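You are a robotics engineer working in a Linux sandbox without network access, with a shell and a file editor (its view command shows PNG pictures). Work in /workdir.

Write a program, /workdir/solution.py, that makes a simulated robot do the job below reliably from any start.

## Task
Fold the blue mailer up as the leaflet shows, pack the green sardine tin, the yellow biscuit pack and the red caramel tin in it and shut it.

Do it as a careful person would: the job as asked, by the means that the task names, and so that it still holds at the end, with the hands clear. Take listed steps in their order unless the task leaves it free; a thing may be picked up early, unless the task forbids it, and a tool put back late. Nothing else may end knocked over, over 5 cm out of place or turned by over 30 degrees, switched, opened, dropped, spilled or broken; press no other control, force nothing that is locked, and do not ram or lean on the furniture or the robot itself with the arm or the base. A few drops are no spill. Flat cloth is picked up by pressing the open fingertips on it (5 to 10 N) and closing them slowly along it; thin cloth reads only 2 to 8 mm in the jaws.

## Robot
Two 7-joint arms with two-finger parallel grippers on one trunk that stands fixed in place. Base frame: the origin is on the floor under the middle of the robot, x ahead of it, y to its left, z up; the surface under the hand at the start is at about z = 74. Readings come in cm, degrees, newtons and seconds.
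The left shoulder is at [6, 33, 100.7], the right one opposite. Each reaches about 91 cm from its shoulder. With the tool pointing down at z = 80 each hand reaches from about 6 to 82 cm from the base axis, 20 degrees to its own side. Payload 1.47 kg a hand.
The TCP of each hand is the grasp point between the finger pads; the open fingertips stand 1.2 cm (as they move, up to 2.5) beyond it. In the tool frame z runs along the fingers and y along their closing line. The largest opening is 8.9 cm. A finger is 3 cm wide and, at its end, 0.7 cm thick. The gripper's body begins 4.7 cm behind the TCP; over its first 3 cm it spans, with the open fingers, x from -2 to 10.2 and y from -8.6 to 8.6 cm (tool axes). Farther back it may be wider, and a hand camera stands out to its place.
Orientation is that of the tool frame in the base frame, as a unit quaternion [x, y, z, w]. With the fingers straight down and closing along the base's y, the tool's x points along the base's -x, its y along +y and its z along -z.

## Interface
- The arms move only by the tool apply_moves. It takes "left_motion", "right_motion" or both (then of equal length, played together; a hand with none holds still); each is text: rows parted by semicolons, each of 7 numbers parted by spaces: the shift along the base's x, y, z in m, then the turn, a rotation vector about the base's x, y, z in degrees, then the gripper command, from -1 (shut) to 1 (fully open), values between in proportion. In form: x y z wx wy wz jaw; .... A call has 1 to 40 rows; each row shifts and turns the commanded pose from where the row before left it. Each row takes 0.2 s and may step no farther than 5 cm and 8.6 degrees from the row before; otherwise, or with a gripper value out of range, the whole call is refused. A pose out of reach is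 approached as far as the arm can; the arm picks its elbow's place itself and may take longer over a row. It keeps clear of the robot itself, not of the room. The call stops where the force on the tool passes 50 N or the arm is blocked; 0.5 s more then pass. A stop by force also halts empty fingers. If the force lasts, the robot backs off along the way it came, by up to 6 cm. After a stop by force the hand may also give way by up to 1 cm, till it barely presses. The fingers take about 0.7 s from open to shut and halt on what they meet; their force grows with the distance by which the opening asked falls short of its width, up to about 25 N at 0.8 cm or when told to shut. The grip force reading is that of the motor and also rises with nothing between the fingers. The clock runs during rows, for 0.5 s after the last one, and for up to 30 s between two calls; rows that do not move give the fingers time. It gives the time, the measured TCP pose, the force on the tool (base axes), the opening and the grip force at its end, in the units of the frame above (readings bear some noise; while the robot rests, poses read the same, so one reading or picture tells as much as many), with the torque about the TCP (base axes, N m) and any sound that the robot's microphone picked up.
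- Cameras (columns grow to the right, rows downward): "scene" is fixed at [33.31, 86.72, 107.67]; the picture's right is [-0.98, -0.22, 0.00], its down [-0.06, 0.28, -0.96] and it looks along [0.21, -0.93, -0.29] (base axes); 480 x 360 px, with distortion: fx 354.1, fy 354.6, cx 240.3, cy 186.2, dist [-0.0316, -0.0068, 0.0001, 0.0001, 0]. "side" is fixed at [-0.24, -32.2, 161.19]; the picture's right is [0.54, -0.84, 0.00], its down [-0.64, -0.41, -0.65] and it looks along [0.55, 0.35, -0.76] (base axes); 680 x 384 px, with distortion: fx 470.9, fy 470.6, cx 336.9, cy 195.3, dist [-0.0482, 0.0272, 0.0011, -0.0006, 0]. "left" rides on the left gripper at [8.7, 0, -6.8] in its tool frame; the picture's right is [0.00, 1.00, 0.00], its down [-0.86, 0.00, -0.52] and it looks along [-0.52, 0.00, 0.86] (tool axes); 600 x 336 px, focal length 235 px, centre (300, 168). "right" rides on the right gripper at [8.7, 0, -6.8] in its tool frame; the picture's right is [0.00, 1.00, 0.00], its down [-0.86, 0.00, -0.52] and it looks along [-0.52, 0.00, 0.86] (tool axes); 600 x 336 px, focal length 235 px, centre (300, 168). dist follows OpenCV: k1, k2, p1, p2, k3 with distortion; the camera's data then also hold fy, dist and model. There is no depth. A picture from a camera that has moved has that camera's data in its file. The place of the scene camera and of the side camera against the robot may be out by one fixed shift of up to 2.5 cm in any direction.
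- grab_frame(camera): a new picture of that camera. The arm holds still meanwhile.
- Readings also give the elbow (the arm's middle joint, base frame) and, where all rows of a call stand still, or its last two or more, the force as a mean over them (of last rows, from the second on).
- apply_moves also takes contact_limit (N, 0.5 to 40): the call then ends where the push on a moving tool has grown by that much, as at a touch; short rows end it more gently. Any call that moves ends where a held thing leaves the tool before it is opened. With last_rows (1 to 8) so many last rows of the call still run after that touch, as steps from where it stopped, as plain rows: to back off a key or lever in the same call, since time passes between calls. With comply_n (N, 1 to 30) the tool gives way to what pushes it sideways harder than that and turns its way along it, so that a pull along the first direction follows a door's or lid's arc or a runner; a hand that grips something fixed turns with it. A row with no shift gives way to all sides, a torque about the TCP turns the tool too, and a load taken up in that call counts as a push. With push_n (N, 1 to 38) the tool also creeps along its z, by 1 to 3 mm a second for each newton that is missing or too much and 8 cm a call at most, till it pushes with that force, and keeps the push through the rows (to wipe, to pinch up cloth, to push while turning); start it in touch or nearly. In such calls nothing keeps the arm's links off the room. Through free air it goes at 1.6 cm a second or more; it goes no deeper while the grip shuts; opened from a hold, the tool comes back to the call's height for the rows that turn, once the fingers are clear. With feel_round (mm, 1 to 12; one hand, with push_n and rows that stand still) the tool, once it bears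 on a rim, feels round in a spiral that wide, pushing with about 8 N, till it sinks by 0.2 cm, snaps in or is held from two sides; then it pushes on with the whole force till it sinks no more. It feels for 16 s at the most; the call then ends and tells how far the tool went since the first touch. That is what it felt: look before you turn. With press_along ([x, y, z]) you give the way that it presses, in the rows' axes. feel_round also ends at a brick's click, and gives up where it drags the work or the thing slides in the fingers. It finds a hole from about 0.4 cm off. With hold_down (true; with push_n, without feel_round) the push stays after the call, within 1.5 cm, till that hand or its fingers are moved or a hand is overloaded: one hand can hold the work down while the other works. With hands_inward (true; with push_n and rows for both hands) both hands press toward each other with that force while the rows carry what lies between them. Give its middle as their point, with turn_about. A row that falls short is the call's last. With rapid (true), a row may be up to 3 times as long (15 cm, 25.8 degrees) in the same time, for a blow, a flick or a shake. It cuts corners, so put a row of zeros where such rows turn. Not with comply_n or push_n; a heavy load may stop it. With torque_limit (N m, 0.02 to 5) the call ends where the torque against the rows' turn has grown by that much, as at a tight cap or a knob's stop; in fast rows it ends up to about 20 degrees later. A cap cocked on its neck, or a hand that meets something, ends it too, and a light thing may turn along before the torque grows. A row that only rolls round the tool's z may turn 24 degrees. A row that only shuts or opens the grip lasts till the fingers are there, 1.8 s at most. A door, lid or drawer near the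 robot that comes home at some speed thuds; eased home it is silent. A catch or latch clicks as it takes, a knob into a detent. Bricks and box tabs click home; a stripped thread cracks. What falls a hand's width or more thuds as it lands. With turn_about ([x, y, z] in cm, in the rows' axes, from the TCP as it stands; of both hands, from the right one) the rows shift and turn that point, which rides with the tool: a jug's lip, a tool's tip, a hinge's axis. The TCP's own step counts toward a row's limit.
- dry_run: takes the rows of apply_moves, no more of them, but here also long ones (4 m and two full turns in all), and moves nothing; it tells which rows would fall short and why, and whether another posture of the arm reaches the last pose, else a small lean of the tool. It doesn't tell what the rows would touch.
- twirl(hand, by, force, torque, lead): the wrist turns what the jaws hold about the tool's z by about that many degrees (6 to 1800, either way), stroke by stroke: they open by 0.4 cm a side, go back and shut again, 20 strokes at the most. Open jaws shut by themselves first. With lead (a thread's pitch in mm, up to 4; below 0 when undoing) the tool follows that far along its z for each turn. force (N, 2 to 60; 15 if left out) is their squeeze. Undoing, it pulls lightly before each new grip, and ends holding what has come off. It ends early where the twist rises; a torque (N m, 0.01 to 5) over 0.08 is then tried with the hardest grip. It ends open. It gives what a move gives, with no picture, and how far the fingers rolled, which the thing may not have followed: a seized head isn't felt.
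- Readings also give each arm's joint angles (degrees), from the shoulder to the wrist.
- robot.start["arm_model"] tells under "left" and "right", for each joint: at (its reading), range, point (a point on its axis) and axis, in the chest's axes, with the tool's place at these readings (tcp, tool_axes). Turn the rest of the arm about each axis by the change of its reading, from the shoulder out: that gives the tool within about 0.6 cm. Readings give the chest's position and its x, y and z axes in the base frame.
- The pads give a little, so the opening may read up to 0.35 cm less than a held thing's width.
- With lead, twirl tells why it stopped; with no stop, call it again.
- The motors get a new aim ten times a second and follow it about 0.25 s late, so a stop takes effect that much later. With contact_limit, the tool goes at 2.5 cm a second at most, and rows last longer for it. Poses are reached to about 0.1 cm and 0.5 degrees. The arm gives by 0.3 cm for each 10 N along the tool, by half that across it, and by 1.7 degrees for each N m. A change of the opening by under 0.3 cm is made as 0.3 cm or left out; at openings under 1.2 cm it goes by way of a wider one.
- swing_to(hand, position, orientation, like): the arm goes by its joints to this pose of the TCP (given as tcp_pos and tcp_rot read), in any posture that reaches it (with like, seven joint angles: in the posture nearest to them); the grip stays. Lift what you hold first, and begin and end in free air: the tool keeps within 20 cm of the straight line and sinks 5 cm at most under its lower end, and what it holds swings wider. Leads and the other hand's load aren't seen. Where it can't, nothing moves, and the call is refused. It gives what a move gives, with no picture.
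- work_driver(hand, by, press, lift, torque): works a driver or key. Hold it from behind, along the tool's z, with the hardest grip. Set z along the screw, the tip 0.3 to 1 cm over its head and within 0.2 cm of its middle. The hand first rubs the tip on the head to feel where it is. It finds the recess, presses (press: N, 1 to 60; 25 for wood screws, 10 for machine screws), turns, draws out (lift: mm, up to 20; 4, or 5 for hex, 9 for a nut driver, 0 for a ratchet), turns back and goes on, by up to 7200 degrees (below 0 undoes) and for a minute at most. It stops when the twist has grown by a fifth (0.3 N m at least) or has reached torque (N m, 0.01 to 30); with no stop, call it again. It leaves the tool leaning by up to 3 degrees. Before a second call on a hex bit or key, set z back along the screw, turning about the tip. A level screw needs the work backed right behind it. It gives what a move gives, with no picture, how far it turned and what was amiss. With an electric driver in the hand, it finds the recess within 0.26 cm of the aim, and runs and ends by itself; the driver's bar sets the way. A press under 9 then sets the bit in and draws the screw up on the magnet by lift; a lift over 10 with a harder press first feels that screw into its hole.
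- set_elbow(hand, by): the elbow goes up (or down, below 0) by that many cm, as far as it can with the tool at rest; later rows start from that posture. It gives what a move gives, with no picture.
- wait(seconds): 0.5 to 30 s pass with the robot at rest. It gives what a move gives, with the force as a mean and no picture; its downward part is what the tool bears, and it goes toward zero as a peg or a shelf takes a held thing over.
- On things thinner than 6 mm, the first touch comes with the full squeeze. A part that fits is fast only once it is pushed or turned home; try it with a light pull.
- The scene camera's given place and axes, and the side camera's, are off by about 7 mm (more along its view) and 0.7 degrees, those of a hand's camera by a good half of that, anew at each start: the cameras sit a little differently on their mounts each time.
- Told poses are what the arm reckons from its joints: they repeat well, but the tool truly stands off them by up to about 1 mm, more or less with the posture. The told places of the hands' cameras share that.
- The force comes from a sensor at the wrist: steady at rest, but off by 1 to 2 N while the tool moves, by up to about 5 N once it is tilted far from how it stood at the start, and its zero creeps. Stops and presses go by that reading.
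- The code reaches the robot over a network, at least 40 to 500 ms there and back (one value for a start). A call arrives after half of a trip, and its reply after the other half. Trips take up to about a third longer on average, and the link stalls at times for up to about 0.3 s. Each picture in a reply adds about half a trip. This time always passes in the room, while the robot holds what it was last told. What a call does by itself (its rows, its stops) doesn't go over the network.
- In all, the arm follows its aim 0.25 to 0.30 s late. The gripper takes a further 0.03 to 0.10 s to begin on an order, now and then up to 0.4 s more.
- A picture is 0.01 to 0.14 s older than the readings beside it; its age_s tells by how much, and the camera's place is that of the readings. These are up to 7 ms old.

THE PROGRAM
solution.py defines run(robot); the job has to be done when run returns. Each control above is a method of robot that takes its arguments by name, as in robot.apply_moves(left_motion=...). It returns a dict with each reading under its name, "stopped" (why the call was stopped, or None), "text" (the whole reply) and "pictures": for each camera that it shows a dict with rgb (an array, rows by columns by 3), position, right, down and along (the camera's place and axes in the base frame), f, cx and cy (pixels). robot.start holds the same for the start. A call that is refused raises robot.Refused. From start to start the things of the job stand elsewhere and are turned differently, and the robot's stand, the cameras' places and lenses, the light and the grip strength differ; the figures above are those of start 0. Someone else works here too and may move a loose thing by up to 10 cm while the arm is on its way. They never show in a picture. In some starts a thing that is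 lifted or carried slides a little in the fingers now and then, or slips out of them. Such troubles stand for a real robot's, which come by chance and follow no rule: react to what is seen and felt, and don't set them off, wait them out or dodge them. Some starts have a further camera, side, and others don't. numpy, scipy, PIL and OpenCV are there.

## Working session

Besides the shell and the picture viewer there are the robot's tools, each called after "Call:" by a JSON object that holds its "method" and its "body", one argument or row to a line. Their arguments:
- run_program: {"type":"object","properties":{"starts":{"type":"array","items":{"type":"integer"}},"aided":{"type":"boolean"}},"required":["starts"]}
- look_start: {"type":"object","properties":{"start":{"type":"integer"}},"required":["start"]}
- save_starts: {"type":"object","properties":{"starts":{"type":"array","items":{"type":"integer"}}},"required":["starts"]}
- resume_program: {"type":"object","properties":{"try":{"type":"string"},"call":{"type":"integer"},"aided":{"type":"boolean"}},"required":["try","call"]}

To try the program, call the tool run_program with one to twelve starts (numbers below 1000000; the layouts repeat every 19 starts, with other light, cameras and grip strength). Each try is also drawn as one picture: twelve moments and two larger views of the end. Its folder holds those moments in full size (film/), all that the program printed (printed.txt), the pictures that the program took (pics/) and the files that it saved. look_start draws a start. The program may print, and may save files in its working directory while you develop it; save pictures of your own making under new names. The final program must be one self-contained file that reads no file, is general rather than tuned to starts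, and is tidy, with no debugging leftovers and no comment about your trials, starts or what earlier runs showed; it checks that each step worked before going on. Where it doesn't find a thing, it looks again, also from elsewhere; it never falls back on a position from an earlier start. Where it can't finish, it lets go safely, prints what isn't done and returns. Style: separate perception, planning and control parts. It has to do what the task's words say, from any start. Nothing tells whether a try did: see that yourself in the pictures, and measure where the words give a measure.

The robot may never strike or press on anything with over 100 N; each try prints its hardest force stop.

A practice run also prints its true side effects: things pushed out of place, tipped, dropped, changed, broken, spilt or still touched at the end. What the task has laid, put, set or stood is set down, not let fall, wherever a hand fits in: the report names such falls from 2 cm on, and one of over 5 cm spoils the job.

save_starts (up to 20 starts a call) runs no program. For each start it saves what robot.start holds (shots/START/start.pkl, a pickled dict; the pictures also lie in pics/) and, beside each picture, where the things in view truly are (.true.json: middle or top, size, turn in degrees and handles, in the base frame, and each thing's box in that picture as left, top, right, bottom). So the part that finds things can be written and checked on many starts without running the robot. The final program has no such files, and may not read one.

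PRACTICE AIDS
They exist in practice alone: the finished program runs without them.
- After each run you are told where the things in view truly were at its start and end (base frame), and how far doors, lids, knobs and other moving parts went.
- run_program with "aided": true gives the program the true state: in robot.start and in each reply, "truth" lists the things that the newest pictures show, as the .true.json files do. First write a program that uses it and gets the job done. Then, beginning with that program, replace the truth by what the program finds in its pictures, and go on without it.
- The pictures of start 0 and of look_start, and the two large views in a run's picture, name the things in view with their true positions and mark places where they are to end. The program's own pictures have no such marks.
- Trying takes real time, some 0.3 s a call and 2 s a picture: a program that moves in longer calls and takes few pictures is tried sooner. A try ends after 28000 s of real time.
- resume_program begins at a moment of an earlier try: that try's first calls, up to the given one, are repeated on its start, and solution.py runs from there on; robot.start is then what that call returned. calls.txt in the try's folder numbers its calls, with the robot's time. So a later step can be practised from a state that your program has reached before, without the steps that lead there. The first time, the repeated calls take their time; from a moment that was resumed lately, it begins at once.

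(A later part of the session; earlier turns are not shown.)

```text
truly, parts that move: blue mailer front wall turns from 90 (shut) to 0 (open) degrees: 0 at the start, 0 to 137.1 on the way, 89.3 at the end; blue mailer right outer wall turns from 90 (shut) to 0 (open) degrees: 0 at the start, 0 to 90.4 on the way, 89.6 at the end; blue mailer back wall turns from 90 (shut) to 0 (open) degrees: -0 at the start, -0 to 91 on the way, 91 at the end; blue mailer right front ear turns from 90 (shut) to 0 (open) degrees: -0 at the start, -4.6 to 147.7 on the way, 89.6 at the end; blue mailer left outer wall turns from 90 (shut) to 0 (open) degrees: 0 at the start, 0 to 90.4 on the way, 89.7 at the end; blue mailer left front ear turns from 90 (shut) to 0 (open) degrees: -0 at the start, -4.6 to 150.2 on the way, 89.6 at the end; blue mailer right wall top turns from 90 (shut) to 0 (open) degrees: 0 at the start, -1.1 to 89.9 on the way, 87.8 at the end; blue mailer right back ear turns from 90 (shut) to 0 (open) degrees: 0 at the start, -5.1 to 150 on the way, 89.6 at the end
The mailer is folded, packed and shut.

start 113: the program ran to its end; ended at 1084 s after 455 calls; force stops 0; side effects: none; picture: runs/089_start113/film.png
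truly, at the start (base frame, cm): blue mailer middle [42.6, 20.0, 74.1], turned -117.0 degrees; green sardine tin middle [41.5, -8.1, 76.0], turned -135.0 degrees; blue mailer inside top [42.9, 19.8, 74.3], turned -117.0 degrees; yellow biscuit pack middle [48.2, -14.8, 76.0], turned -135.0 degrees; red caramel tin middle [54.7, -21.4, 76.0], turned -135.0 degrees; goods board middle [48.5, -15.2, 74.5], turned -135.0 degrees; blue mailer right back ear middle [45.7, 3.3, 74.1], turned to 0.0 degrees (shut 90.0, open 0.0); blue mailer right lid wing middle [55.5, -0.5, 74.1], turned to 0.0 degrees (shut 90.0, open 0.0); blue mailer right inner wall middle [32.4, -0.3, 74.1], turned to 0.0 degrees (shut 90.0, open 0.0); blue mailer right wall top middle [34.2, 3.3, 74.1], turned to 0.0 degrees (shut 90.0, open 0.0); blue mailer right outer wall middle [36.0, 6.9, 74.1], turned to 0.0 degrees (shut 90.0, open 0.0); blue mailer front wall middle [33.3, 24.6, 74.1], turned to 0.0 degrees (shut 90.0, open 0.0); blue mailer back wall middle [51.9, 15.3, 74.1], turned to -0.0 degrees (shut 90.0, open 0.0); blue mailer left outer wall middle [49.1, 33.0, 74.1], turned to 0.0 degrees (shut 90.0, open 0.0); blue mailer right front ear middle [27.3, 12.5, 74.1], turned to -0.0 degrees (shut 90.0, open 0.0); blue mailer left front ear middle [39.5, 36.6, 74.1], turned to -0.0 degrees (shut 90.0, open 0.0)
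truly, at the end (base frame, cm): blue mailer middle [47.1, 19.1, 74.1], turned -95.0 degrees; green sardine tin middle [47.0, 13.6, 75.3], turned -8.0 degrees; blue mailer inside top [47.5, 19.1, 74.3], turned -95.0 degrees; yellow biscuit pack middle [47.7, 24.7, 75.3], turned 1.0 degrees; red caramel tin middle [47.4, 19.2, 75.3], turned -141.0 degrees; goods board middle [48.5, -15.2, 74.5], turned -135.0 degrees; blue mailer right wall top middle [46.1, 8.6, 81.7], turned to 84.8 degrees (shut 90.0, open 0.0); blue mailer left wall top middle [48.1, 29.6, 81.7], turned to 81.5 degrees (shut 90.0, open 0.0); blue mailer left front ear middle [44.5, 29.9, 77.8], turned to 89.6 degrees (shut 90.0, open 0.0); blue mailer right outer wall middle [46.1, 8.3, 77.9], turned to 89.7 degrees (shut 90.0, open 0.0); blue mailer right front ear middle [42.5, 9.0, 77.8], turned to 89.6 degrees (shut 90.0, open 0.0); blue mailer left outer wall middle [48.2, 29.9, 77.9], turned to 89.7 degrees (shut 90.0, open 0.0); blue mailer right inner wall middle [46.2, 9.0, 78.0], turned to 94.6 degrees (shut 90.0, open 0.0); blue mailer right lid wing middle [46.3, 9.6, 78.7], turned to 93.6 degrees (shut 90.0, open 0.0); blue mailer left inner wall middle [48.1, 29.2, 78.1], turned to 97.9 degrees (shut 90.0, open 0.0); blue mailer left lid wing middle [48.1, 28.6, 78.7], turned to 93.0 degrees (shut 90.0, open 0.0)
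truly, parts that move: blue mailer right back ear turns from 90 (shut) to 0 (open) degrees: 0 at the start, -5.1 to 145.7 on the way, 89.6 at the end; blue mailer right lid wing turns from 90 (shut) to 0 (open) degrees: 0 at the start, -17.7 to 163.6 on the way, 93.6 at the end; blue mailer right inner wall turns from 90 (shut) to 0 (open) degrees: 0 at the start, 0 to 136.2 on the way, 94.6 at the end; blue mailer right wall top turns from 90 (shut) to 0 (open) degrees: 0 at the start, -1.2 to 87.9 on the way, 84.8 at the end; blue mailer right outer wall turns from 90 (shut) to 0 (open) degrees: 0 at the start, 0 to 90.4 on the way, 89.7 at the end; blue mailer front wall turns from 90 (shut) to 0 (open) degrees: 0 at the start, 0 to 136.3 on the way, 89.3 at the end; blue mailer back wall turns from 90 (shut) to 0 (open) degrees: -0 at the start, -0 to 91 on the way, 91 at the end; blue mailer left outer wall turns from 90 (shut) to 0 (open) degrees: 0 at the start, 0 to 90.4 on the way, 89.7 at the end
The mailer is folded, packed and shut.

start 114: the program ran to its end; ended at 1074 s after 453 calls; force stops 0; side effects: none; picture: runs/089_start114/film.png
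truly, at the start (base frame, cm): blue mailer middle [38.5, 15.3, 74.1], turned -113.0 degrees; green sardine tin middle [56.5, -39.9, 76.0], turned 23.0 degrees; blue mailer inside top [38.9, 15.2, 74.3], turned -113.0 degrees; yellow biscuit pack middle [52.7, -31.2, 76.0], turned 23.0 degrees; red caramel tin middle [49.1, -22.6, 76.0], turned 23.0 degrees; blue mailer back wall middle [48.1, 11.2, 74.1], turned to -0.0 degrees (shut 90.0, open 0.0); blue mailer left back ear middle [53.3, 23.6, 74.1], turned to 0.0 degrees (shut 90.0, open 0.0); blue mailer left outer wall middle [44.3, 28.7, 74.1], turned to 0.0 degrees (shut 90.0, open 0.0); goods board middle [52.6, -30.7, 74.5], turned 23.0 degrees; blue mailer lid middle [57.4, 7.1, 74.1], turned to 0.0 degrees (shut 90.0, open 0.0); blue mailer right back ear middle [42.5, -1.1, 74.1], turned to 0.0 degrees (shut 90.0, open 0.0); blue mailer front wall middle [29.0, 19.5, 74.1], turned to 0.0 degrees (shut 90.0, open 0.0); blue mailer right outer wall middle [32.7, 1.9, 74.1], turned to 0.0 degrees (shut 90.0, open 0.0); blue mailer left wall top middle [45.9, 32.5, 74.1], turned to 0.0 degrees (shut 90.0, open 0.0); blue mailer left lid wing middle [62.5, 18.6, 74.1], turned to 0.0 degrees (shut 90.0, open 0.0); blue mailer right lid wing middle [52.5, -4.4, 74.1], turned to 0.0 degrees (shut 90.0, open 0.0)
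truly, at the end (base frame, cm): blue mailer middle [47.0, 19.2, 74.1], turned -95.0 degrees; green sardine tin middle [47.1, 13.6, 75.3], turned 172.0 degrees; blue mailer inside top [47.4, 19.2, 74.3], turned -95.0 degrees; yellow biscuit pack middle [47.3, 25.0, 75.3], turned 174.0 degrees; red caramel tin middle [47.1, 19.3, 75.3], turned 38.0 degrees; goods board middle [52.6, -30.7, 74.5], turned 23.0 degrees; blue mailer right wall top middle [46.0, 8.8, 81.7], turned to 78.7 degrees (shut 90.0, open 0.0); blue mailer left wall top middle [47.9, 29.7, 81.7], turned to 78.9 degrees (shut 90.0, open 0.0); blue mailer left front ear middle [44.3, 30.0, 77.8], turned to 89.6 degrees (shut 90.0, open 0.0); blue mailer right outer wall middle [46.0, 8.4, 77.9], turned to 89.7 degrees (shut 90.0, open 0.0); blue mailer right front ear middle [42.4, 9.1, 77.8], turned to 89.6 degrees (shut 90.0, open 0.0); blue mailer left outer wall middle [48.0, 30.0, 77.9], turned to 89.7 degrees (shut 90.0, open 0.0); blue mailer right inner wall middle [46.1, 9.1, 78.1], turned to 100.7 degrees (shut 90.0, open 0.0); blue mailer right lid wing middle [46.1, 9.6, 78.8], turned to 91.2 degrees (shut 90.0, open 0.0); blue mailer left inner wall middle [47.9, 29.3, 78.1], turned to 100.4 degrees (shut 90.0, open 0.0); blue mailer left lid wing middle [47.8, 28.8, 78.8], turned to 92.6 degrees (shut 90.0, open 0.0)
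truly, parts that move: blue mailer back wall turns from 90 (shut) to 0 (open) degrees: -0 at the start, -0 to 91 on the way, 91 at the end; blue mailer left back ear turns from 90 (shut) to 0 (open) degrees: 0 at the start, -5.1 to 149 on the way, 89.6 at the end; blue mailer left outer wall turns from 90 (shut) to 0 (open) degrees: 0 at the start, 0 to 90.4 on the way, 89.7 at the end; blue mailer lid turns from 90 (shut) to 0 (open) degrees: 0 at the start, -8.8 to 89.5 on the way, 89.5 at the end; blue mailer right back ear turns from 90 (shut) to 0 (open) degrees: 0 at the start, -5.1 to 146.1 on the way, 89.6 at the end; blue mailer front wall turns from 90 (shut) to 0 (open) degrees: 0 at the start, 0 to 137.3 on the way, 89.3 at the end; blue mailer right outer wall turns from 90 (shut) to 0 (open) degrees: 0 at the start, 0 to 90.4 on the way, 89.7 at the end; blue mailer left wall top turns from 90 (shut) to 0 (open) degrees: 0 at the start, 0 to 80.1 on the way, 78.9 at the end
The mailer is folded, packed and shut.

start 115: the program ran to its end; ended at 1050 s after 447 calls; force stops 0; side effects: none; picture: runs/089_start115/film.png
truly, at the start (base frame, cm): blue mailer middle [34.1, 29.2, 74.1], turned -95.0 degrees; green sardine tin middle [55.8, -9.6, 76.0], turned 99.0 degrees; blue mailer inside top [34.5, 29.1, 74.3], turned -95.0 degrees; yellow biscuit pack middle [46.4, -11.1, 76.0], turned 99.0 degrees; red caramel tin middle [37.2, -12.5, 76.0], turned 99.0 degrees; blue mailer back wall middle [44.5, 28.3, 74.1], turned to 0.0 degrees (shut 90.0, open 0.0); blue mailer lid middle [54.7, 27.4, 74.1], turned to 0.0 degrees (shut 90.0, open 0.0); blue mailer left back ear middle [45.5, 41.8, 74.1], turned to 0.0 degrees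 (shut 90.0, open 0.0); blue mailer left lid wing middle [55.8, 39.9, 74.2], turned to 0.0 degrees (shut 90.0, open 0.0); goods board middle [45.9, -11.1, 74.5], turned 99.0 degrees; blue mailer right back ear middle [43.2, 14.8, 74.1], turned to 0.0 degrees (shut 90.0, open 0.0); blue mailer left outer wall middle [35.4, 43.7, 74.1], turned to 0.0 degrees (shut 90.0, open 0.0); blue mailer right lid wing middle [53.7, 14.9, 74.1], turned to 0.0 degrees (shut 90.0, open 0.0); blue mailer tuck flap middle [64.5, 26.6, 74.2], turned to -0.0 degrees (shut 90.0, open 0.0); blue mailer left wall top middle [35.7, 47.8, 74.1], turned to 0.0 degrees (shut 90.0, open 0.0); blue mailer right inner wall middle [32.2, 6.5, 74.1], turned to 0.0 degrees (shut 90.0, open 0.0)
truly, at the end (base frame, cm): blue mailer middle [47.3, 19.0, 74.1], turned -96.0 degrees; green sardine tin middle [47.0, 13.6, 75.3], turned -6.0 degrees; blue mailer inside top [47.7, 19.0, 74.3], turned -96.0 degrees; yellow biscuit pack middle [48.8, 24.6, 75.3], turned -6.0 degrees; red caramel tin middle [47.3, 19.3, 75.3], turned 93.0 degrees; goods board middle [45.9, -11.1, 74.5], turned 99.0 degrees; blue mailer right wall top middle [46.3, 8.5, 81.7], turned to 84.2 degrees (shut 90.0, open 0.0); blue mailer left wall top middle [48.3, 29.5, 81.7], turned to 79.4 degrees (shut 90.0, open 0.0); blue mailer left front ear middle [44.7, 29.8, 77.8], turned to 89.6 degrees (shut 90.0, open 0.0); blue mailer right outer wall middle [46.3, 8.2, 77.9], turned to 89.7 degrees (shut 90.0, open 0.0); blue mailer right front ear middle [42.6, 8.9, 77.8], turned to 89.6 degrees (shut 90.0, open 0.0); blue mailer right inner wall middle [46.3, 8.9, 78.0], turned to 95.2 degrees (shut 90.0, open 0.0); blue mailer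 left outer wall middle [48.4, 29.8, 77.9], turned to 89.7 degrees (shut 90.0, open 0.0); blue mailer right lid wing middle [46.4, 9.4, 78.7], turned to 92.2 degrees (shut 90.0, open 0.0); blue mailer left inner wall middle [48.3, 29.1, 78.1], turned to 99.9 degrees (shut 90.0, open 0.0); blue mailer right back ear middle [49.8, 8.2, 77.7], turned to 89.6 degrees (shut 90.0, open 0.0)
truly, parts that move: blue mailer back wall turns from 90 (shut) to 0 (open) degrees: 0 at the start, 0 to 91 on the way, 91 at the end; blue mailer lid turns from 90 (shut) to 0 (open) degrees: 0 at the start, -10.7 to 90.1 on the way, 90.1 at the end; blue mailer left back ear turns from 90 (shut) to 0 (open) degrees: 0 at the start, -5.2 to 148.8 on the way, 89.6 at the end; blue mailer left lid wing turns from 90 (shut) to 0 (open) degrees: 0 at the start, -1.5 to 165.9 on the way, 94.9 at the end; blue mailer right back ear turns from 90 (shut) to 0 (open) degrees: 0 at the start, -5.2 to 149.3 on the way, 89.6 at the end; blue mailer left outer wall turns from 90 (shut) to 0 (open) degrees: 0 at the start, 0 to 90.4 on the way, 89.7 at the end; blue mailer right lid wing turns from 90 (shut) to 0 (open) degrees: 0 at the start, -20.6 to 163.5 on the way, 92.2 at the end; blue mailer tuck flap turns from 90 (shut) to 0 (open) degrees: -0 at the start, -0.1 to 114.4 on the way, 89.6 at the end
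The mailer is folded, packed and shut.

start 116: the program ran to its end; ended at 957 s after 428 calls; force stops 0; side effects: none; picture: runs/089_start116/film.png
truly, at the start (base frame, cm): blue mailer middle [37.1, 21.6, 74.1], turned -106.0 degrees; green sardine tin middle [31.3, -25.6, 76.0], turned -79.0 degrees; blue mailer inside top [37.5, 21.5, 74.3], turned -106.0 degrees; yellow biscuit pack middle [40.6, -23.7, 76.0], turned -79.0 degrees; red caramel tin middle [49.7, -21.9, 76.0], turned -79.0 degrees; blue mailer back wall middle [47.1, 18.7, 74.1], turned to -0.0 degrees (shut 90.0, open 0.0); blue mailer lid middle [56.9, 15.8, 74.1], turned to 0.0 degrees (shut 90.0, open 0.0); goods board middle [41.1, -23.6, 74.5], turned -79.0 degrees; blue mailer right back ear middle [43.1, 5.8, 74.1], turned to 0.0 degrees (shut 90.0, open 0.0); blue mailer right lid wing middle [53.4, 3.8, 74.1], turned to 0.0 degrees (shut 90.0, open 0.0); blue mailer left back ear middle [50.8, 31.7, 74.1], turned to 0.0 degrees (shut 90.0, open 0.0); blue mailer right outer wall middle [33.0, 7.6, 74.1], turned to 0.0 degrees (shut 90.0, open 0.0); blue mailer left lid wing middle [60.5, 27.8, 74.1], turned to 0.0 degrees (shut 90.0, open 0.0); blue mailer tuck flap middle [66.4, 13.0, 74.1], turned to -0.0 degrees (shut 90.0, open 0.0); blue mailer right wall top middle [31.8, 3.7, 74.1], turned to 0.0 degrees (shut 90.0, open 0.0); blue mailer left outer wall middle [41.2, 35.7, 74.1], turned to 0.0 degrees (shut 90.0, open 0.0)
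truly, at the end (base frame, cm): blue mailer middle [47.1, 19.3, 74.1], turned -95.0 degrees; green sardine tin middle [47.0, 13.7, 75.3], turned -10.0 degrees; blue mailer inside top [47.5, 19.3, 74.3], turned -95.0 degrees; yellow biscuit pack middle [47.6, 25.3, 75.3], turned -5.0 degrees; red caramel tin middle [47.1, 19.7, 75.3], turned -65.0 degrees; goods board middle [41.1, -23.6, 74.5], turned -79.0 degrees; blue mailer right wall top middle [46.2, 8.8, 81.7], turned to 84.9 degrees (shut 90.0, open 0.0); blue mailer left wall top middle [48.1, 29.8, 81.7], turned to 79.1 degrees (shut 90.0, open 0.0); blue mailer left front ear middle [44.4, 30.1, 77.8], turned to 89.6 degrees (shut 90.0, open 0.0); blue mailer right outer wall middle [46.1, 8.5, 77.9], turned to 89.7 degrees (shut 90.0, open 0.0); blue mailer right front ear middle [42.5, 9.2, 77.8], turned to 89.6 degrees (shut 90.0, open 0.0); blue mailer left outer wall middle [48.1, 30.1, 77.9], turned to 89.7 degrees (shut 90.0, open 0.0); blue mailer right inner wall middle [46.2, 9.2, 78.0], turned to 94.6 degrees (shut 90.0, open 0.0); blue mailer right lid wing middle [46.3, 9.7, 78.6], turned to 92.3 degrees (shut 90.0, open 0.0); blue mailer left inner wall middle [48.0, 29.4, 78.1], turned to 100.2 degrees (shut 90.0, open 0.0); blue mailer right back ear middle [49.7, 8.5, 77.7], turned to 89.6 degrees (shut 90.0, open 0.0)
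truly, parts that move: blue mailer back wall turns from 90 (shut) to 0 (open) degrees: -0 at the start, -0 to 91 on the way, 91 at the end; blue mailer lid turns from 90 (shut) to 0 (open) degrees: 0 at the start, -9 to 90.7 on the way, 90.7 at the end; blue mailer right back ear turns from 90 (shut) to 0 (open) degrees: 0 at the start, -5.4 to 147.4 on the way, 89.6 at the end; blue mailer right lid wing turns from 90 (shut) to 0 (open) degrees: 0 at the start, -16.1 to 164.5 on the way, 92.3 at the end; blue mailer left back ear turns from 90 (shut) to 0 (open) degrees: 0 at the start, -5.4 to 149.8 on the way, 89.6 at the end; blue mailer right outer wall turns from 90 (shut) to 0 (open) degrees: 0 at the start, 0 to 90.4 on the way, 89.7 at the end; blue mailer left lid wing turns from 90 (shut) to 0 (open) degrees: 0 at the start, -1 to 163 on the way, 91.7 at the end; blue mailer tuck flap turns from 90 (shut) to 0 (open) degrees: -0 at the start, -0 to 114.2 on the way, 89 at the end
The mailer is folded, packed and shut.

start 117: the program ran to its end; ended at 938 s after 440 calls; force stops 0; side effects: none; picture: runs/089_start117/film.png
truly, at the start (base frame, cm): blue mailer middle [45.6, 15.3, 74.1], turned -42.0 degrees; green sardine tin middle [61.6, -33.7, 76.0], turned 64.0 degrees; blue mailer inside top [45.9, 15.5, 74.3], turned -42.0 degrees; yellow biscuit pack middle [53.1, -29.6, 76.0], turned 64.0 degrees; red caramel tin middle [44.7, -25.5, 76.0], turned 64.0 degrees; blue mailer front wall middle [38.7, 7.5, 74.1], turned to 0.0 degrees (shut 90.0, open 0.0); blue mailer left front ear middle [28.7, 16.6, 74.1], turned to -0.0 degrees (shut 90.0, open 0.0); blue mailer right front ear middle [48.8, -1.4, 74.1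], turned to -0.0 degrees (shut 90.0, open 0.0); blue mailer left outer wall middle [34.7, 25.0, 74.1], turned to -0.0 degrees (shut 90.0, open 0.0); goods board middle [52.6, -29.3, 74.5], turned 64.0 degrees; blue mailer right outer wall middle [56.5, 5.5, 74.1], turned to 0.0 degrees (shut 90.0, open 0.0); blue mailer back wall middle [52.6, 23.0, 74.1], turned to -0.0 degrees (shut 90.0, open 0.0); blue mailer left wall top middle [31.7, 27.7, 74.1], turned to 0.0 degrees (shut 90.0, open 0.0); blue mailer right wall top middle [59.5, 2.8, 74.1], turned to 0.0 degrees (shut 90.0, open 0.0); blue mailer left back ear middle [42.4, 31.9, 74.1], turned to 0.0 degrees (shut 90.0, open 0.0); blue mailer left inner wall middle [28.7, 30.4, 74.1], turned to 0.0 degrees (shut 90.0, open 0.0)
truly, at the end (base frame, cm): blue mailer middle [47.0, 19.3, 74.1], turned -96.0 degrees; green sardine tin middle [47.0, 14.0, 75.3], turned 172.0 degrees; blue mailer inside top [47.4, 19.2, 74.3], turned -96.0 degrees; yellow biscuit pack middle [47.4, 24.9, 75.3], turned 176.0 degrees; red caramel tin middle [48.0, 19.5, 75.3], turned 78.0 degrees; goods board middle [52.6, -29.3, 74.5], turned 64.0 degrees; blue mailer right wall top middle [45.9, 8.8, 81.7], turned to 78.3 degrees (shut 90.0, open 0.0); blue mailer left wall top middle [48.1, 29.7, 81.7], turned to 79.5 degrees (shut 90.0, open 0.0); blue mailer left front ear middle [44.4, 30.1, 77.8], turned to 89.6 degrees (shut 90.0, open 0.0); blue mailer right outer wall middle [45.9, 8.5, 77.9], turned to 89.7 degrees (shut 90.0, open 0.0); blue mailer right front ear middle [42.3, 9.2, 77.8], turned to 89.6 degrees (shut 90.0, open 0.0); blue mailer right inner wall middle [46.0, 9.2, 78.1], turned to 101.1 degrees (shut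 90.0, open 0.0); blue mailer left outer wall middle [48.1, 30.1, 77.9], turned to 89.7 degrees (shut 90.0, open 0.0); blue mailer right lid wing middle [46.1, 9.7, 78.6], turned to 92.3 degrees (shut 90.0, open 0.0); blue mailer right back ear middle [49.5, 8.4, 77.7], turned to 89.6 degrees (shut 90.0, open 0.0); blue mailer left inner wall middle [48.0, 29.3, 78.1], turned to 99.9 degrees (shut 90.0, open 0.0)
truly, parts that move: blue mailer front wall turns from 90 (shut) to 0 (open) degrees: 0 at the start, 0 to 135.7 on the way, 89.3 at the end; blue mailer left front ear turns from 90 (shut) to 0 (open) degrees: -0 at the start, -2.5 to 152.3 on the way, 89.6 at the end; blue mailer right front ear turns from 90 (shut) to 0 (open) degrees: -0 at the start, -2.5 to 150.9 on the way, 89.6 at the end; blue mailer left outer wall turns from 90 (shut) to 0 (open) degrees: -0 at the start, -0 to 90.4 on the way, 89.7 at the end; blue mailer right outer wall turns from 90 (shut) to 0 (open) degrees: 0 at the start, 0 to 90.4 on the way, 89.7 at the end; blue mailer back wall turns from 90 (shut) to 0 (open) degrees: -0 at the start, -0 to 91 on the way, 91 at the end; blue mailer left wall top turns from 90 (shut) to 0 (open) degrees: 0 at the start, -1.2 to 80.5 on the way, 79.5 at the end; blue mailer right wall top turns from 90 (shut) to 0 (open) degrees: 0 at the start, -1.1 to 80.5 on the way, 78.3 at the end
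The mailer is folded, packed and shut.

start 118: the program ran to its end; ended at 1065 s after 446 calls; force stops 0; side effects: none; picture: runs/089_start118/film.png
truly, at the start (base frame, cm): blue mailer middle [45.2, 1.8, 74.1], turned -125.0 degrees; green sardine tin middle [35.4, -43.0, 76.0], turned -53.0 degrees; blue mailer inside top [45.5, 1.6, 74.3], turned -125.0 degrees; yellow biscuit pack middle [43.0, -37.3, 76.0], turned -53.0 degrees; red caramel tin middle [50.4, -31.7, 76.0], turned -53.0 degrees; blue mailer back wall middle [53.7, -4.2, 74.1], turned to -0.0 degrees (shut 90.0, open 0.0); blue mailer right outer wall middle [36.8, -10.1, 74.1], turned to 0.0 degrees (shut 90.0, open 0.0); blue mailer right back ear middle [45.8, -15.1, 74.1], turned to 0.0 degrees (shut 90.0, open 0.0); blue mailer front wall middle [36.7, 7.8, 74.1], turned to 0.0 degrees (shut 90.0, open 0.0); goods board middle [43.4, -37.0, 74.5], turned -53.0 degrees; blue mailer right wall top middle [34.4, -13.4, 74.1], turned to 0.0 degrees (shut 90.0, open 0.0); blue mailer right front ear middle [29.0, -3.3, 74.1], turned to -0.0 degrees (shut 90.0, open 0.0); blue mailer left outer wall middle [53.6, 13.7, 74.1], turned to 0.0 degrees (shut 90.0, open 0.0); blue mailer left back ear middle [61.4, 6.9, 74.1], turned to 0.0 degrees (shut 90.0, open 0.0); blue mailer lid middle [62.1, -10.1, 74.1], turned to 0.0 degrees (shut 90.0, open 0.0); blue mailer right lid wing middle [54.9, -20.4, 74.1], turned to 0.0 degrees (shut 90.0, open 0.0)
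truly, at the end (base frame, cm): blue mailer middle [47.2, 19.1, 74.1], turned -96.0 degrees; green sardine tin middle [47.0, 13.7, 75.3], turned -6.0 degrees; blue mailer inside top [47.6, 19.0, 74.3], turned -96.0 degrees; yellow biscuit pack middle [47.7, 24.9, 75.3], turned -8.0 degrees; red caramel tin middle [47.9, 19.4, 75.3], turned -39.0 degrees; goods board middle [43.4, -37.0, 74.5], turned -53.0 degrees; blue mailer right wall top middle [46.1, 8.6, 81.7], turned to 85.0 degrees (shut 90.0, open 0.0); blue mailer left wall top middle [48.3, 29.5, 81.7], turned to 78.9 degrees (shut 90.0, open 0.0); blue mailer right outer wall middle [46.0, 8.3, 77.9], turned to 89.7 degrees (shut 90.0, open 0.0); blue mailer left front ear middle [44.6, 29.9, 77.8], turned to 89.6 degrees (shut 90.0, open 0.0); blue mailer right front ear middle [42.4, 9.0, 77.8], turned to 89.6 degrees (shut 90.0, open 0.0); blue mailer right inner wall middle [46.1, 9.0, 78.0], turned to 94.4 degrees (shut 90.0, open 0.0); blue mailer right lid wing middle [46.2, 9.5, 78.6], turned to 92.5 degrees (shut 90.0, open 0.0); blue mailer left outer wall middle [48.3, 29.9, 77.9], turned to 89.7 degrees (shut 90.0, open 0.0); blue mailer right back ear middle [49.6, 8.2, 77.7], turned to 89.6 degrees (shut 90.0, open 0.0); blue mailer left inner wall middle [48.3, 29.1, 78.1], turned to 100.4 degrees (shut 90.0, open 0.0)
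truly, parts that move: blue mailer back wall turns from 90 (shut) to 0 (open) degrees: -0 at the start, -0 to 91 on the way, 91 at the end; blue mailer right outer wall turns from 90 (shut) to 0 (open) degrees: 0 at the start, 0 to 90.4 on the way, 89.7 at the end; blue mailer right back ear turns from 90 (shut) to 0 (open) degrees: 0 at the start, -5.2 to 149.4 on the way, 89.6 at the end; blue mailer front wall turns from 90 (shut) to 0 (open) degrees: 0 at the start, 0 to 137.3 on the way, 89.3 at the end; blue mailer right wall top turns from 90 (shut) to 0 (open) degrees: 0 at the start, -1.1 to 87 on the way, 85 at the end; blue mailer right front ear turns from 90 (shut) to 0 (open) degrees: -0 at the start, -4.9 to 149.8 on the way, 89.6 at the end; blue mailer left outer wall turns from 90 (shut) to 0 (open) degrees: 0 at the start, 0 to 90.4 on the way, 89.7 at the end; blue mailer left back ear turns from 90 (shut) to 0 (open) degrees: 0 at the start, -5.2 to 151.5 on the way, 89.6 at the end
The mailer is folded, packed and shut.

start 119: the program ran to its end; ended at 1009 s after 437 calls; force stops 0; side effects: none; picture: runs/089_start119/film.png
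truly, at the start (base frame, cm): blue mailer middle [38.6, 23.3, 74.1], turned -72.0 degrees; green sardine tin middle [51.7, -31.4, 76.0], turned 31.0 degrees; blue mailer inside top [39.0, 23.4, 74.3], turned -72.0 degrees; yellow biscuit pack middle [46.8, -23.2, 76.0], turned 31.0 degrees; red caramel tin middle [42.1, -15.3, 76.0], turned 31.0 degrees; blue mailer back wall middle [48.5, 26.5, 74.1], turned to -0.0 degrees (shut 90.0, open 0.0); blue mailer right outer wall middle [43.1, 9.4, 74.1], turned to 0.0 degrees (shut 90.0, open 0.0); blue mailer front wall middle [28.8, 20.1, 74.1], turned to 0.0 degrees (shut 90.0, open 0.0); blue mailer right back ear middle [52.6, 13.6, 74.1], turned to 0.0 degrees (shut 90.0, open 0.0); blue mailer right wall top middle [44.4, 5.5, 74.1], turned to 0.0 degrees (shut 90.0, open 0.0); blue mailer right front ear middle [33.0, 7.3, 74.1], turned to -0.0 degrees (shut 90.0, open 0.0); blue mailer left outer wall middle [34.1, 37.2, 74.1], turned to 0.0 degrees (shut 90.0, open 0.0); goods board middle [46.6, -22.8, 74.5], turned 31.0 degrees; blue mailer left back ear middle [44.2, 39.3, 74.1], turned to 0.0 degrees (shut 90.0, open 0.0); blue mailer lid middle [58.3, 29.7, 74.1], turned to -0.0 degrees (shut 90.0, open 0.0); blue mailer left front ear middle [24.7, 33.0, 74.1], turned to -0.0 degrees (shut 90.0, open 0.0)
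truly, at the end (base frame, cm): blue mailer middle [47.1, 19.3, 74.1], turned -96.0 degrees; green sardine tin middle [47.0, 13.8, 75.3], turned 172.0 degrees; blue mailer inside top [47.5, 19.2, 74.3], turned -96.0 degrees; yellow biscuit pack middle [47.4, 24.9, 75.3], turned 170.0 degrees; red caramel tin middle [48.1, 19.4, 75.3], turned 25.0 degrees; goods board middle [46.6, -22.8, 74.5], turned 31.0 degrees; blue mailer right wall top middle [46.1, 8.8, 81.7], turned to 86.6 degrees (shut 90.0, open 0.0); blue mailer left wall top middle [48.2, 29.7, 81.7], turned to 79.3 degrees (shut 90.0, open 0.0); blue mailer left front ear middle [44.6, 30.1, 77.8], turned to 89.6 degrees (shut 90.0, open 0.0); blue mailer right outer wall middle [46.0, 8.5, 77.9], turned to 89.6 degrees (shut 90.0, open 0.0); blue mailer right front ear middle [42.4, 9.2, 77.8], turned to 89.6 degrees (shut 90.0, open 0.0); blue mailer right inner wall middle [46.1, 9.2, 78.0], turned to 92.9 degrees (shut 90.0, open 0.0); blue mailer right lid wing middle [46.2, 9.7, 78.7], turned to 91.7 degrees (shut 90.0, open 0.0); blue mailer left outer wall middle [48.2, 30.1, 77.9], turned to 89.7 degrees (shut 90.0, open 0.0); blue mailer left inner wall middle [48.2, 29.3, 78.1], turned to 100.1 degrees (shut 90.0, open 0.0); blue mailer left lid wing middle [48.1, 28.8, 78.7], turned to 92.4 degrees (shut 90.0, open 0.0)
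truly, parts that move: blue mailer back wall turns from 90 (shut) to 0 (open) degrees: -0 at the start, -0 to 91 on the way, 91 at the end; blue mailer right outer wall turns from 90 (shut) to 0 (open) degrees: 0 at the start, 0 to 90.4 on the way, 89.6 at the end; blue mailer front wall turns from 90 (shut) to 0 (open) degrees: 0 at the start, 0 to 136.7 on the way, 89.3 at the end; blue mailer right back ear turns from 90 (shut) to 0 (open) degrees: 0 at the start, -4.9 to 147.7 on the way, 89.6 at the end; blue mailer right wall top turns from 90 (shut) to 0 (open) degrees: 0 at the start, -1 to 88.3 on the way, 86.6 at the end; blue mailer right front ear turns from 90 (shut) to 0 (open) degrees: -0 at the start, -3.9 to 152.5 on the way, 89.6 at the end; blue mailer left outer wall turns from 90 (shut) to 0 (open) degrees: 0 at the start, 0 to 90.4 on the way, 89.7 at the end; blue mailer left back ear turns from 90 (shut) to 0 (open) degrees: 0 at the start, -4.9 to 149 on the way, 89.6 at the end
The mailer is folded, packed and shut.
```

```bash
cd /workdir && cat src/*.py | cmp - solution.py && echo same_as_src && diff -r src /tmp/src_089 -x __pycache__ && echo same_as_backup; wc -l solution.py; ls -d runs/089*; for d in runs/089*; do echo "== $d"; cat $d/printed.txt | head -30; done; grep -n "open(\|np.load\|pickle\|truth\|imwrite\|\.save(" solution.py | head
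```

```text
same_as_src
same_as_backup
2183 solution.py
runs/089_start110
runs/089_start111
runs/089_start112
runs/089_start113
runs/089_start114
runs/089_start115
runs/089_start116
runs/089_start117
runs/089_start118
runs/089_start119
== runs/089_start110
The mailer is folded, packed and shut.
== runs/089_start111
The mailer is folded, packed and shut.
== runs/089_start112
The mailer is folded, packed and shut.
== runs/089_start113
The mailer is folded, packed and shut.
== runs/089_start114
The mailer is folded, packed and shut.
== runs/089_start115
The mailer is folded, packed and shut.
== runs/089_start116
The mailer is folded, packed and shut.
== runs/089_start117
The mailer is folded, packed and shut.
== runs/089_start118
The mailer is folded, packed and shut.
== runs/089_start119
The mailer is folded, packed and shut.
```

View /workdir/runs/089_start111/film.png

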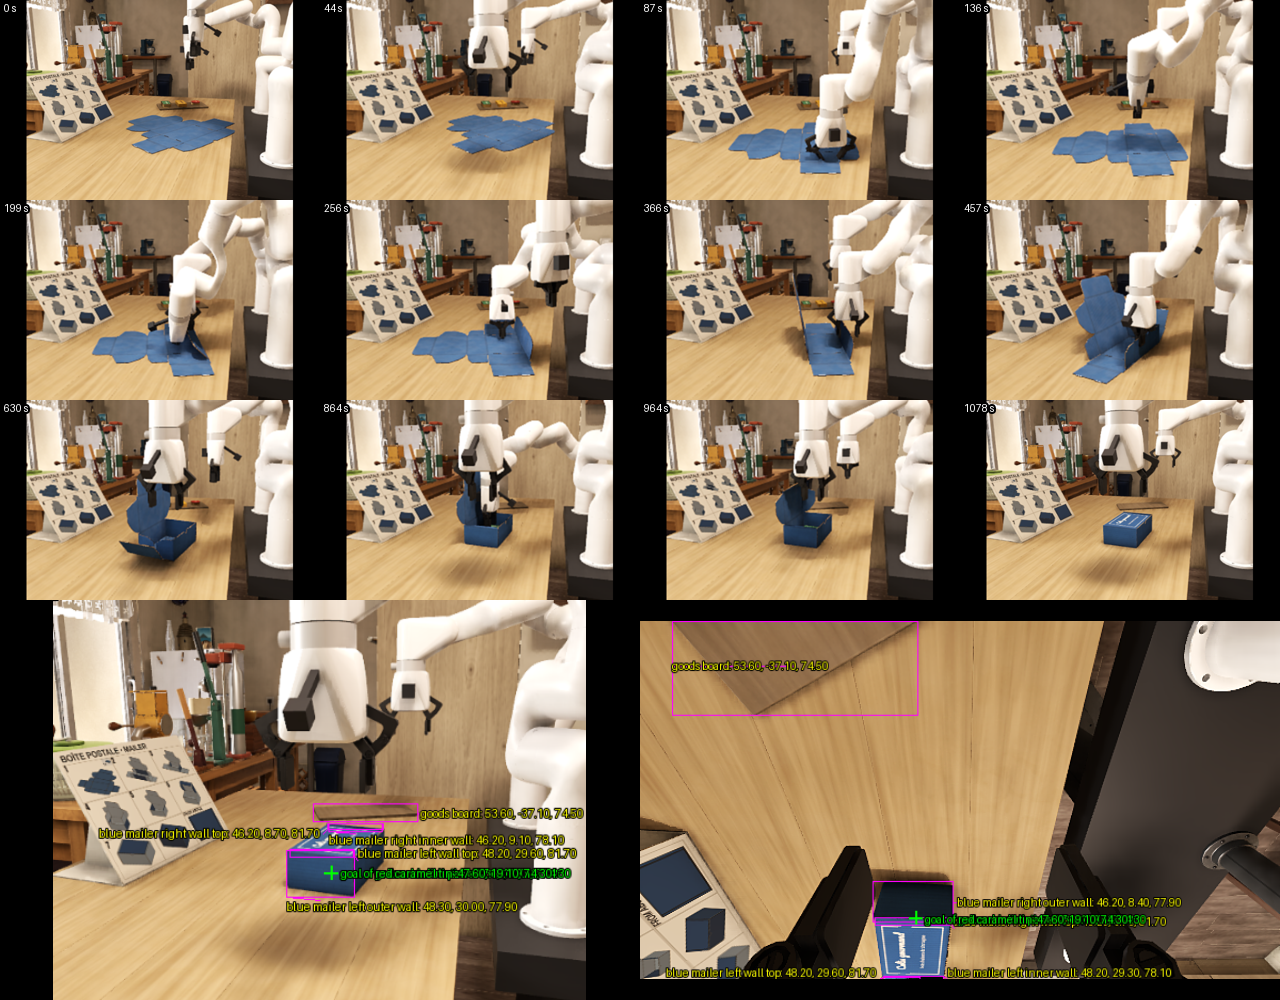

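```bash
cd /workdir && ls runs/089_start111 runs/089_start111/film | head -40; python3 - <<'E'
from PIL import Image, ImageDraw
import glob
ims=[]
for s in range(110,120):
    f=sorted(glob.glob(f'runs/089_start{s}/film/*'))
    f=[x for x in f if x.endswith(('.png','.jpg'))]
    im=Image.open(f'runs/089_start{s}/film.png').convert('RGB')
    c=im.crop((960,400,1280,600)).resize((480,300),Image.LANCZOS)
    ImageDraw.Draw(c).text((5,25),str(s),fill=(255,255,0))
    ims.append(c)
W=Image.new('RGB',(480*4,300*3))
for i,c in enumerate(ims): W.paste(c,((i%4)*480,(i//4)*300))
W.save('/tmp/ends_089.png')
E
for d in runs/089*; do echo "$d $(wc -l < $d/calls.txt) $(grep -ci 'left the\|leaves\|slip\|thud' $d/calls.txt)"; done; sed -n 330,345p runs/089_start111/calls.txt | cut -c1-220
```

```text
runs/089_start111:
calls.txt
film
film.png
pics
printed.txt
solution.py

runs/089_start111/film:
00_0s.png
01_44s.png
02_87s.png
03_136s.png
04_199s.png
05_256s.png
06_366s.png
07_457s.png
08_630s.png
09_864s.png
10_964s.png
11_1078s.png
runs/089_start110 435 0
runs/089_start111 466 0
runs/089_start112 437 0
runs/089_start113 455 0
runs/089_start114 453 0
runs/089_start115 447 0
runs/089_start116 428 0
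runs/089_start117 440 0
runs/089_start118 446 0
runs/089_start119 437 0
330 781.3 s grab_frame
331 782.6 s apply_moves
332 785.9 s apply_moves
333 787.8 s apply_moves
334 789.2 s apply_moves
335 793.0 s apply_moves
336 793.3 s grab_frame
337 797.1 s apply_moves
338 798.1 s apply_moves
339 798.4 s grab_frame
340 800.0 s apply_moves
341 803.5 s apply_moves
342 806.8 s apply_moves
343 808.3 s apply_moves
344 809.6 s apply_moves
345 810.8 s apply_moves
```

View /tmp/ends_089.png

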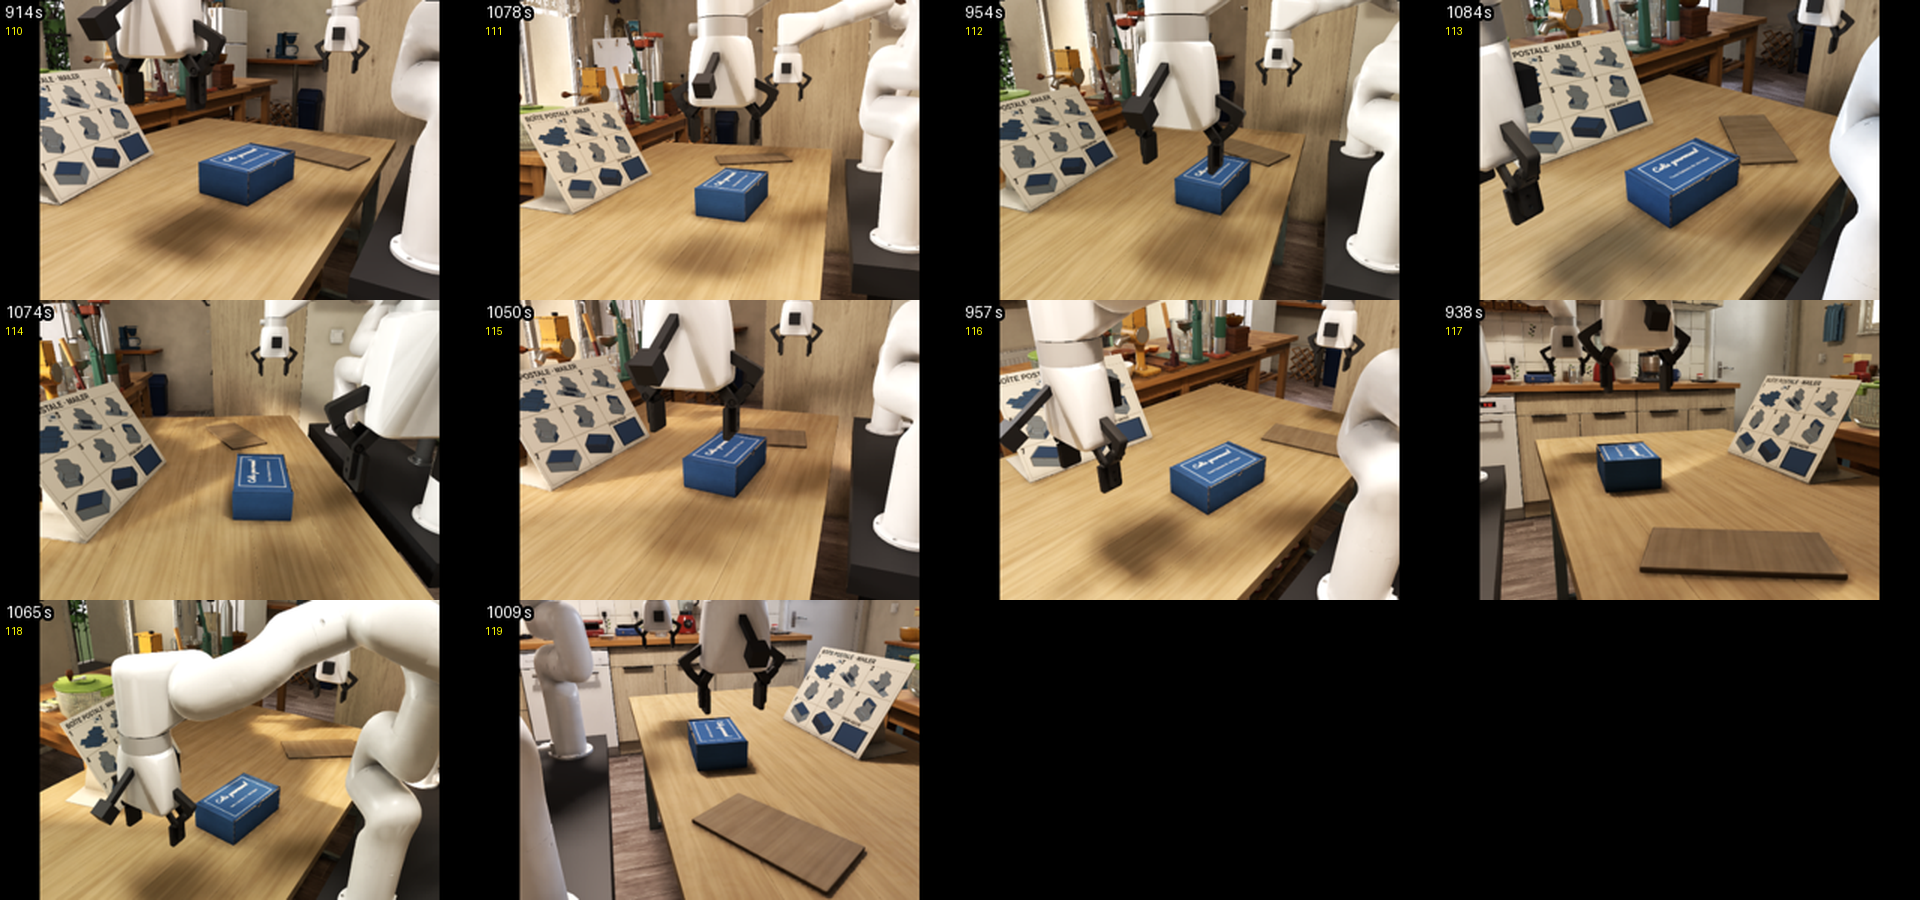

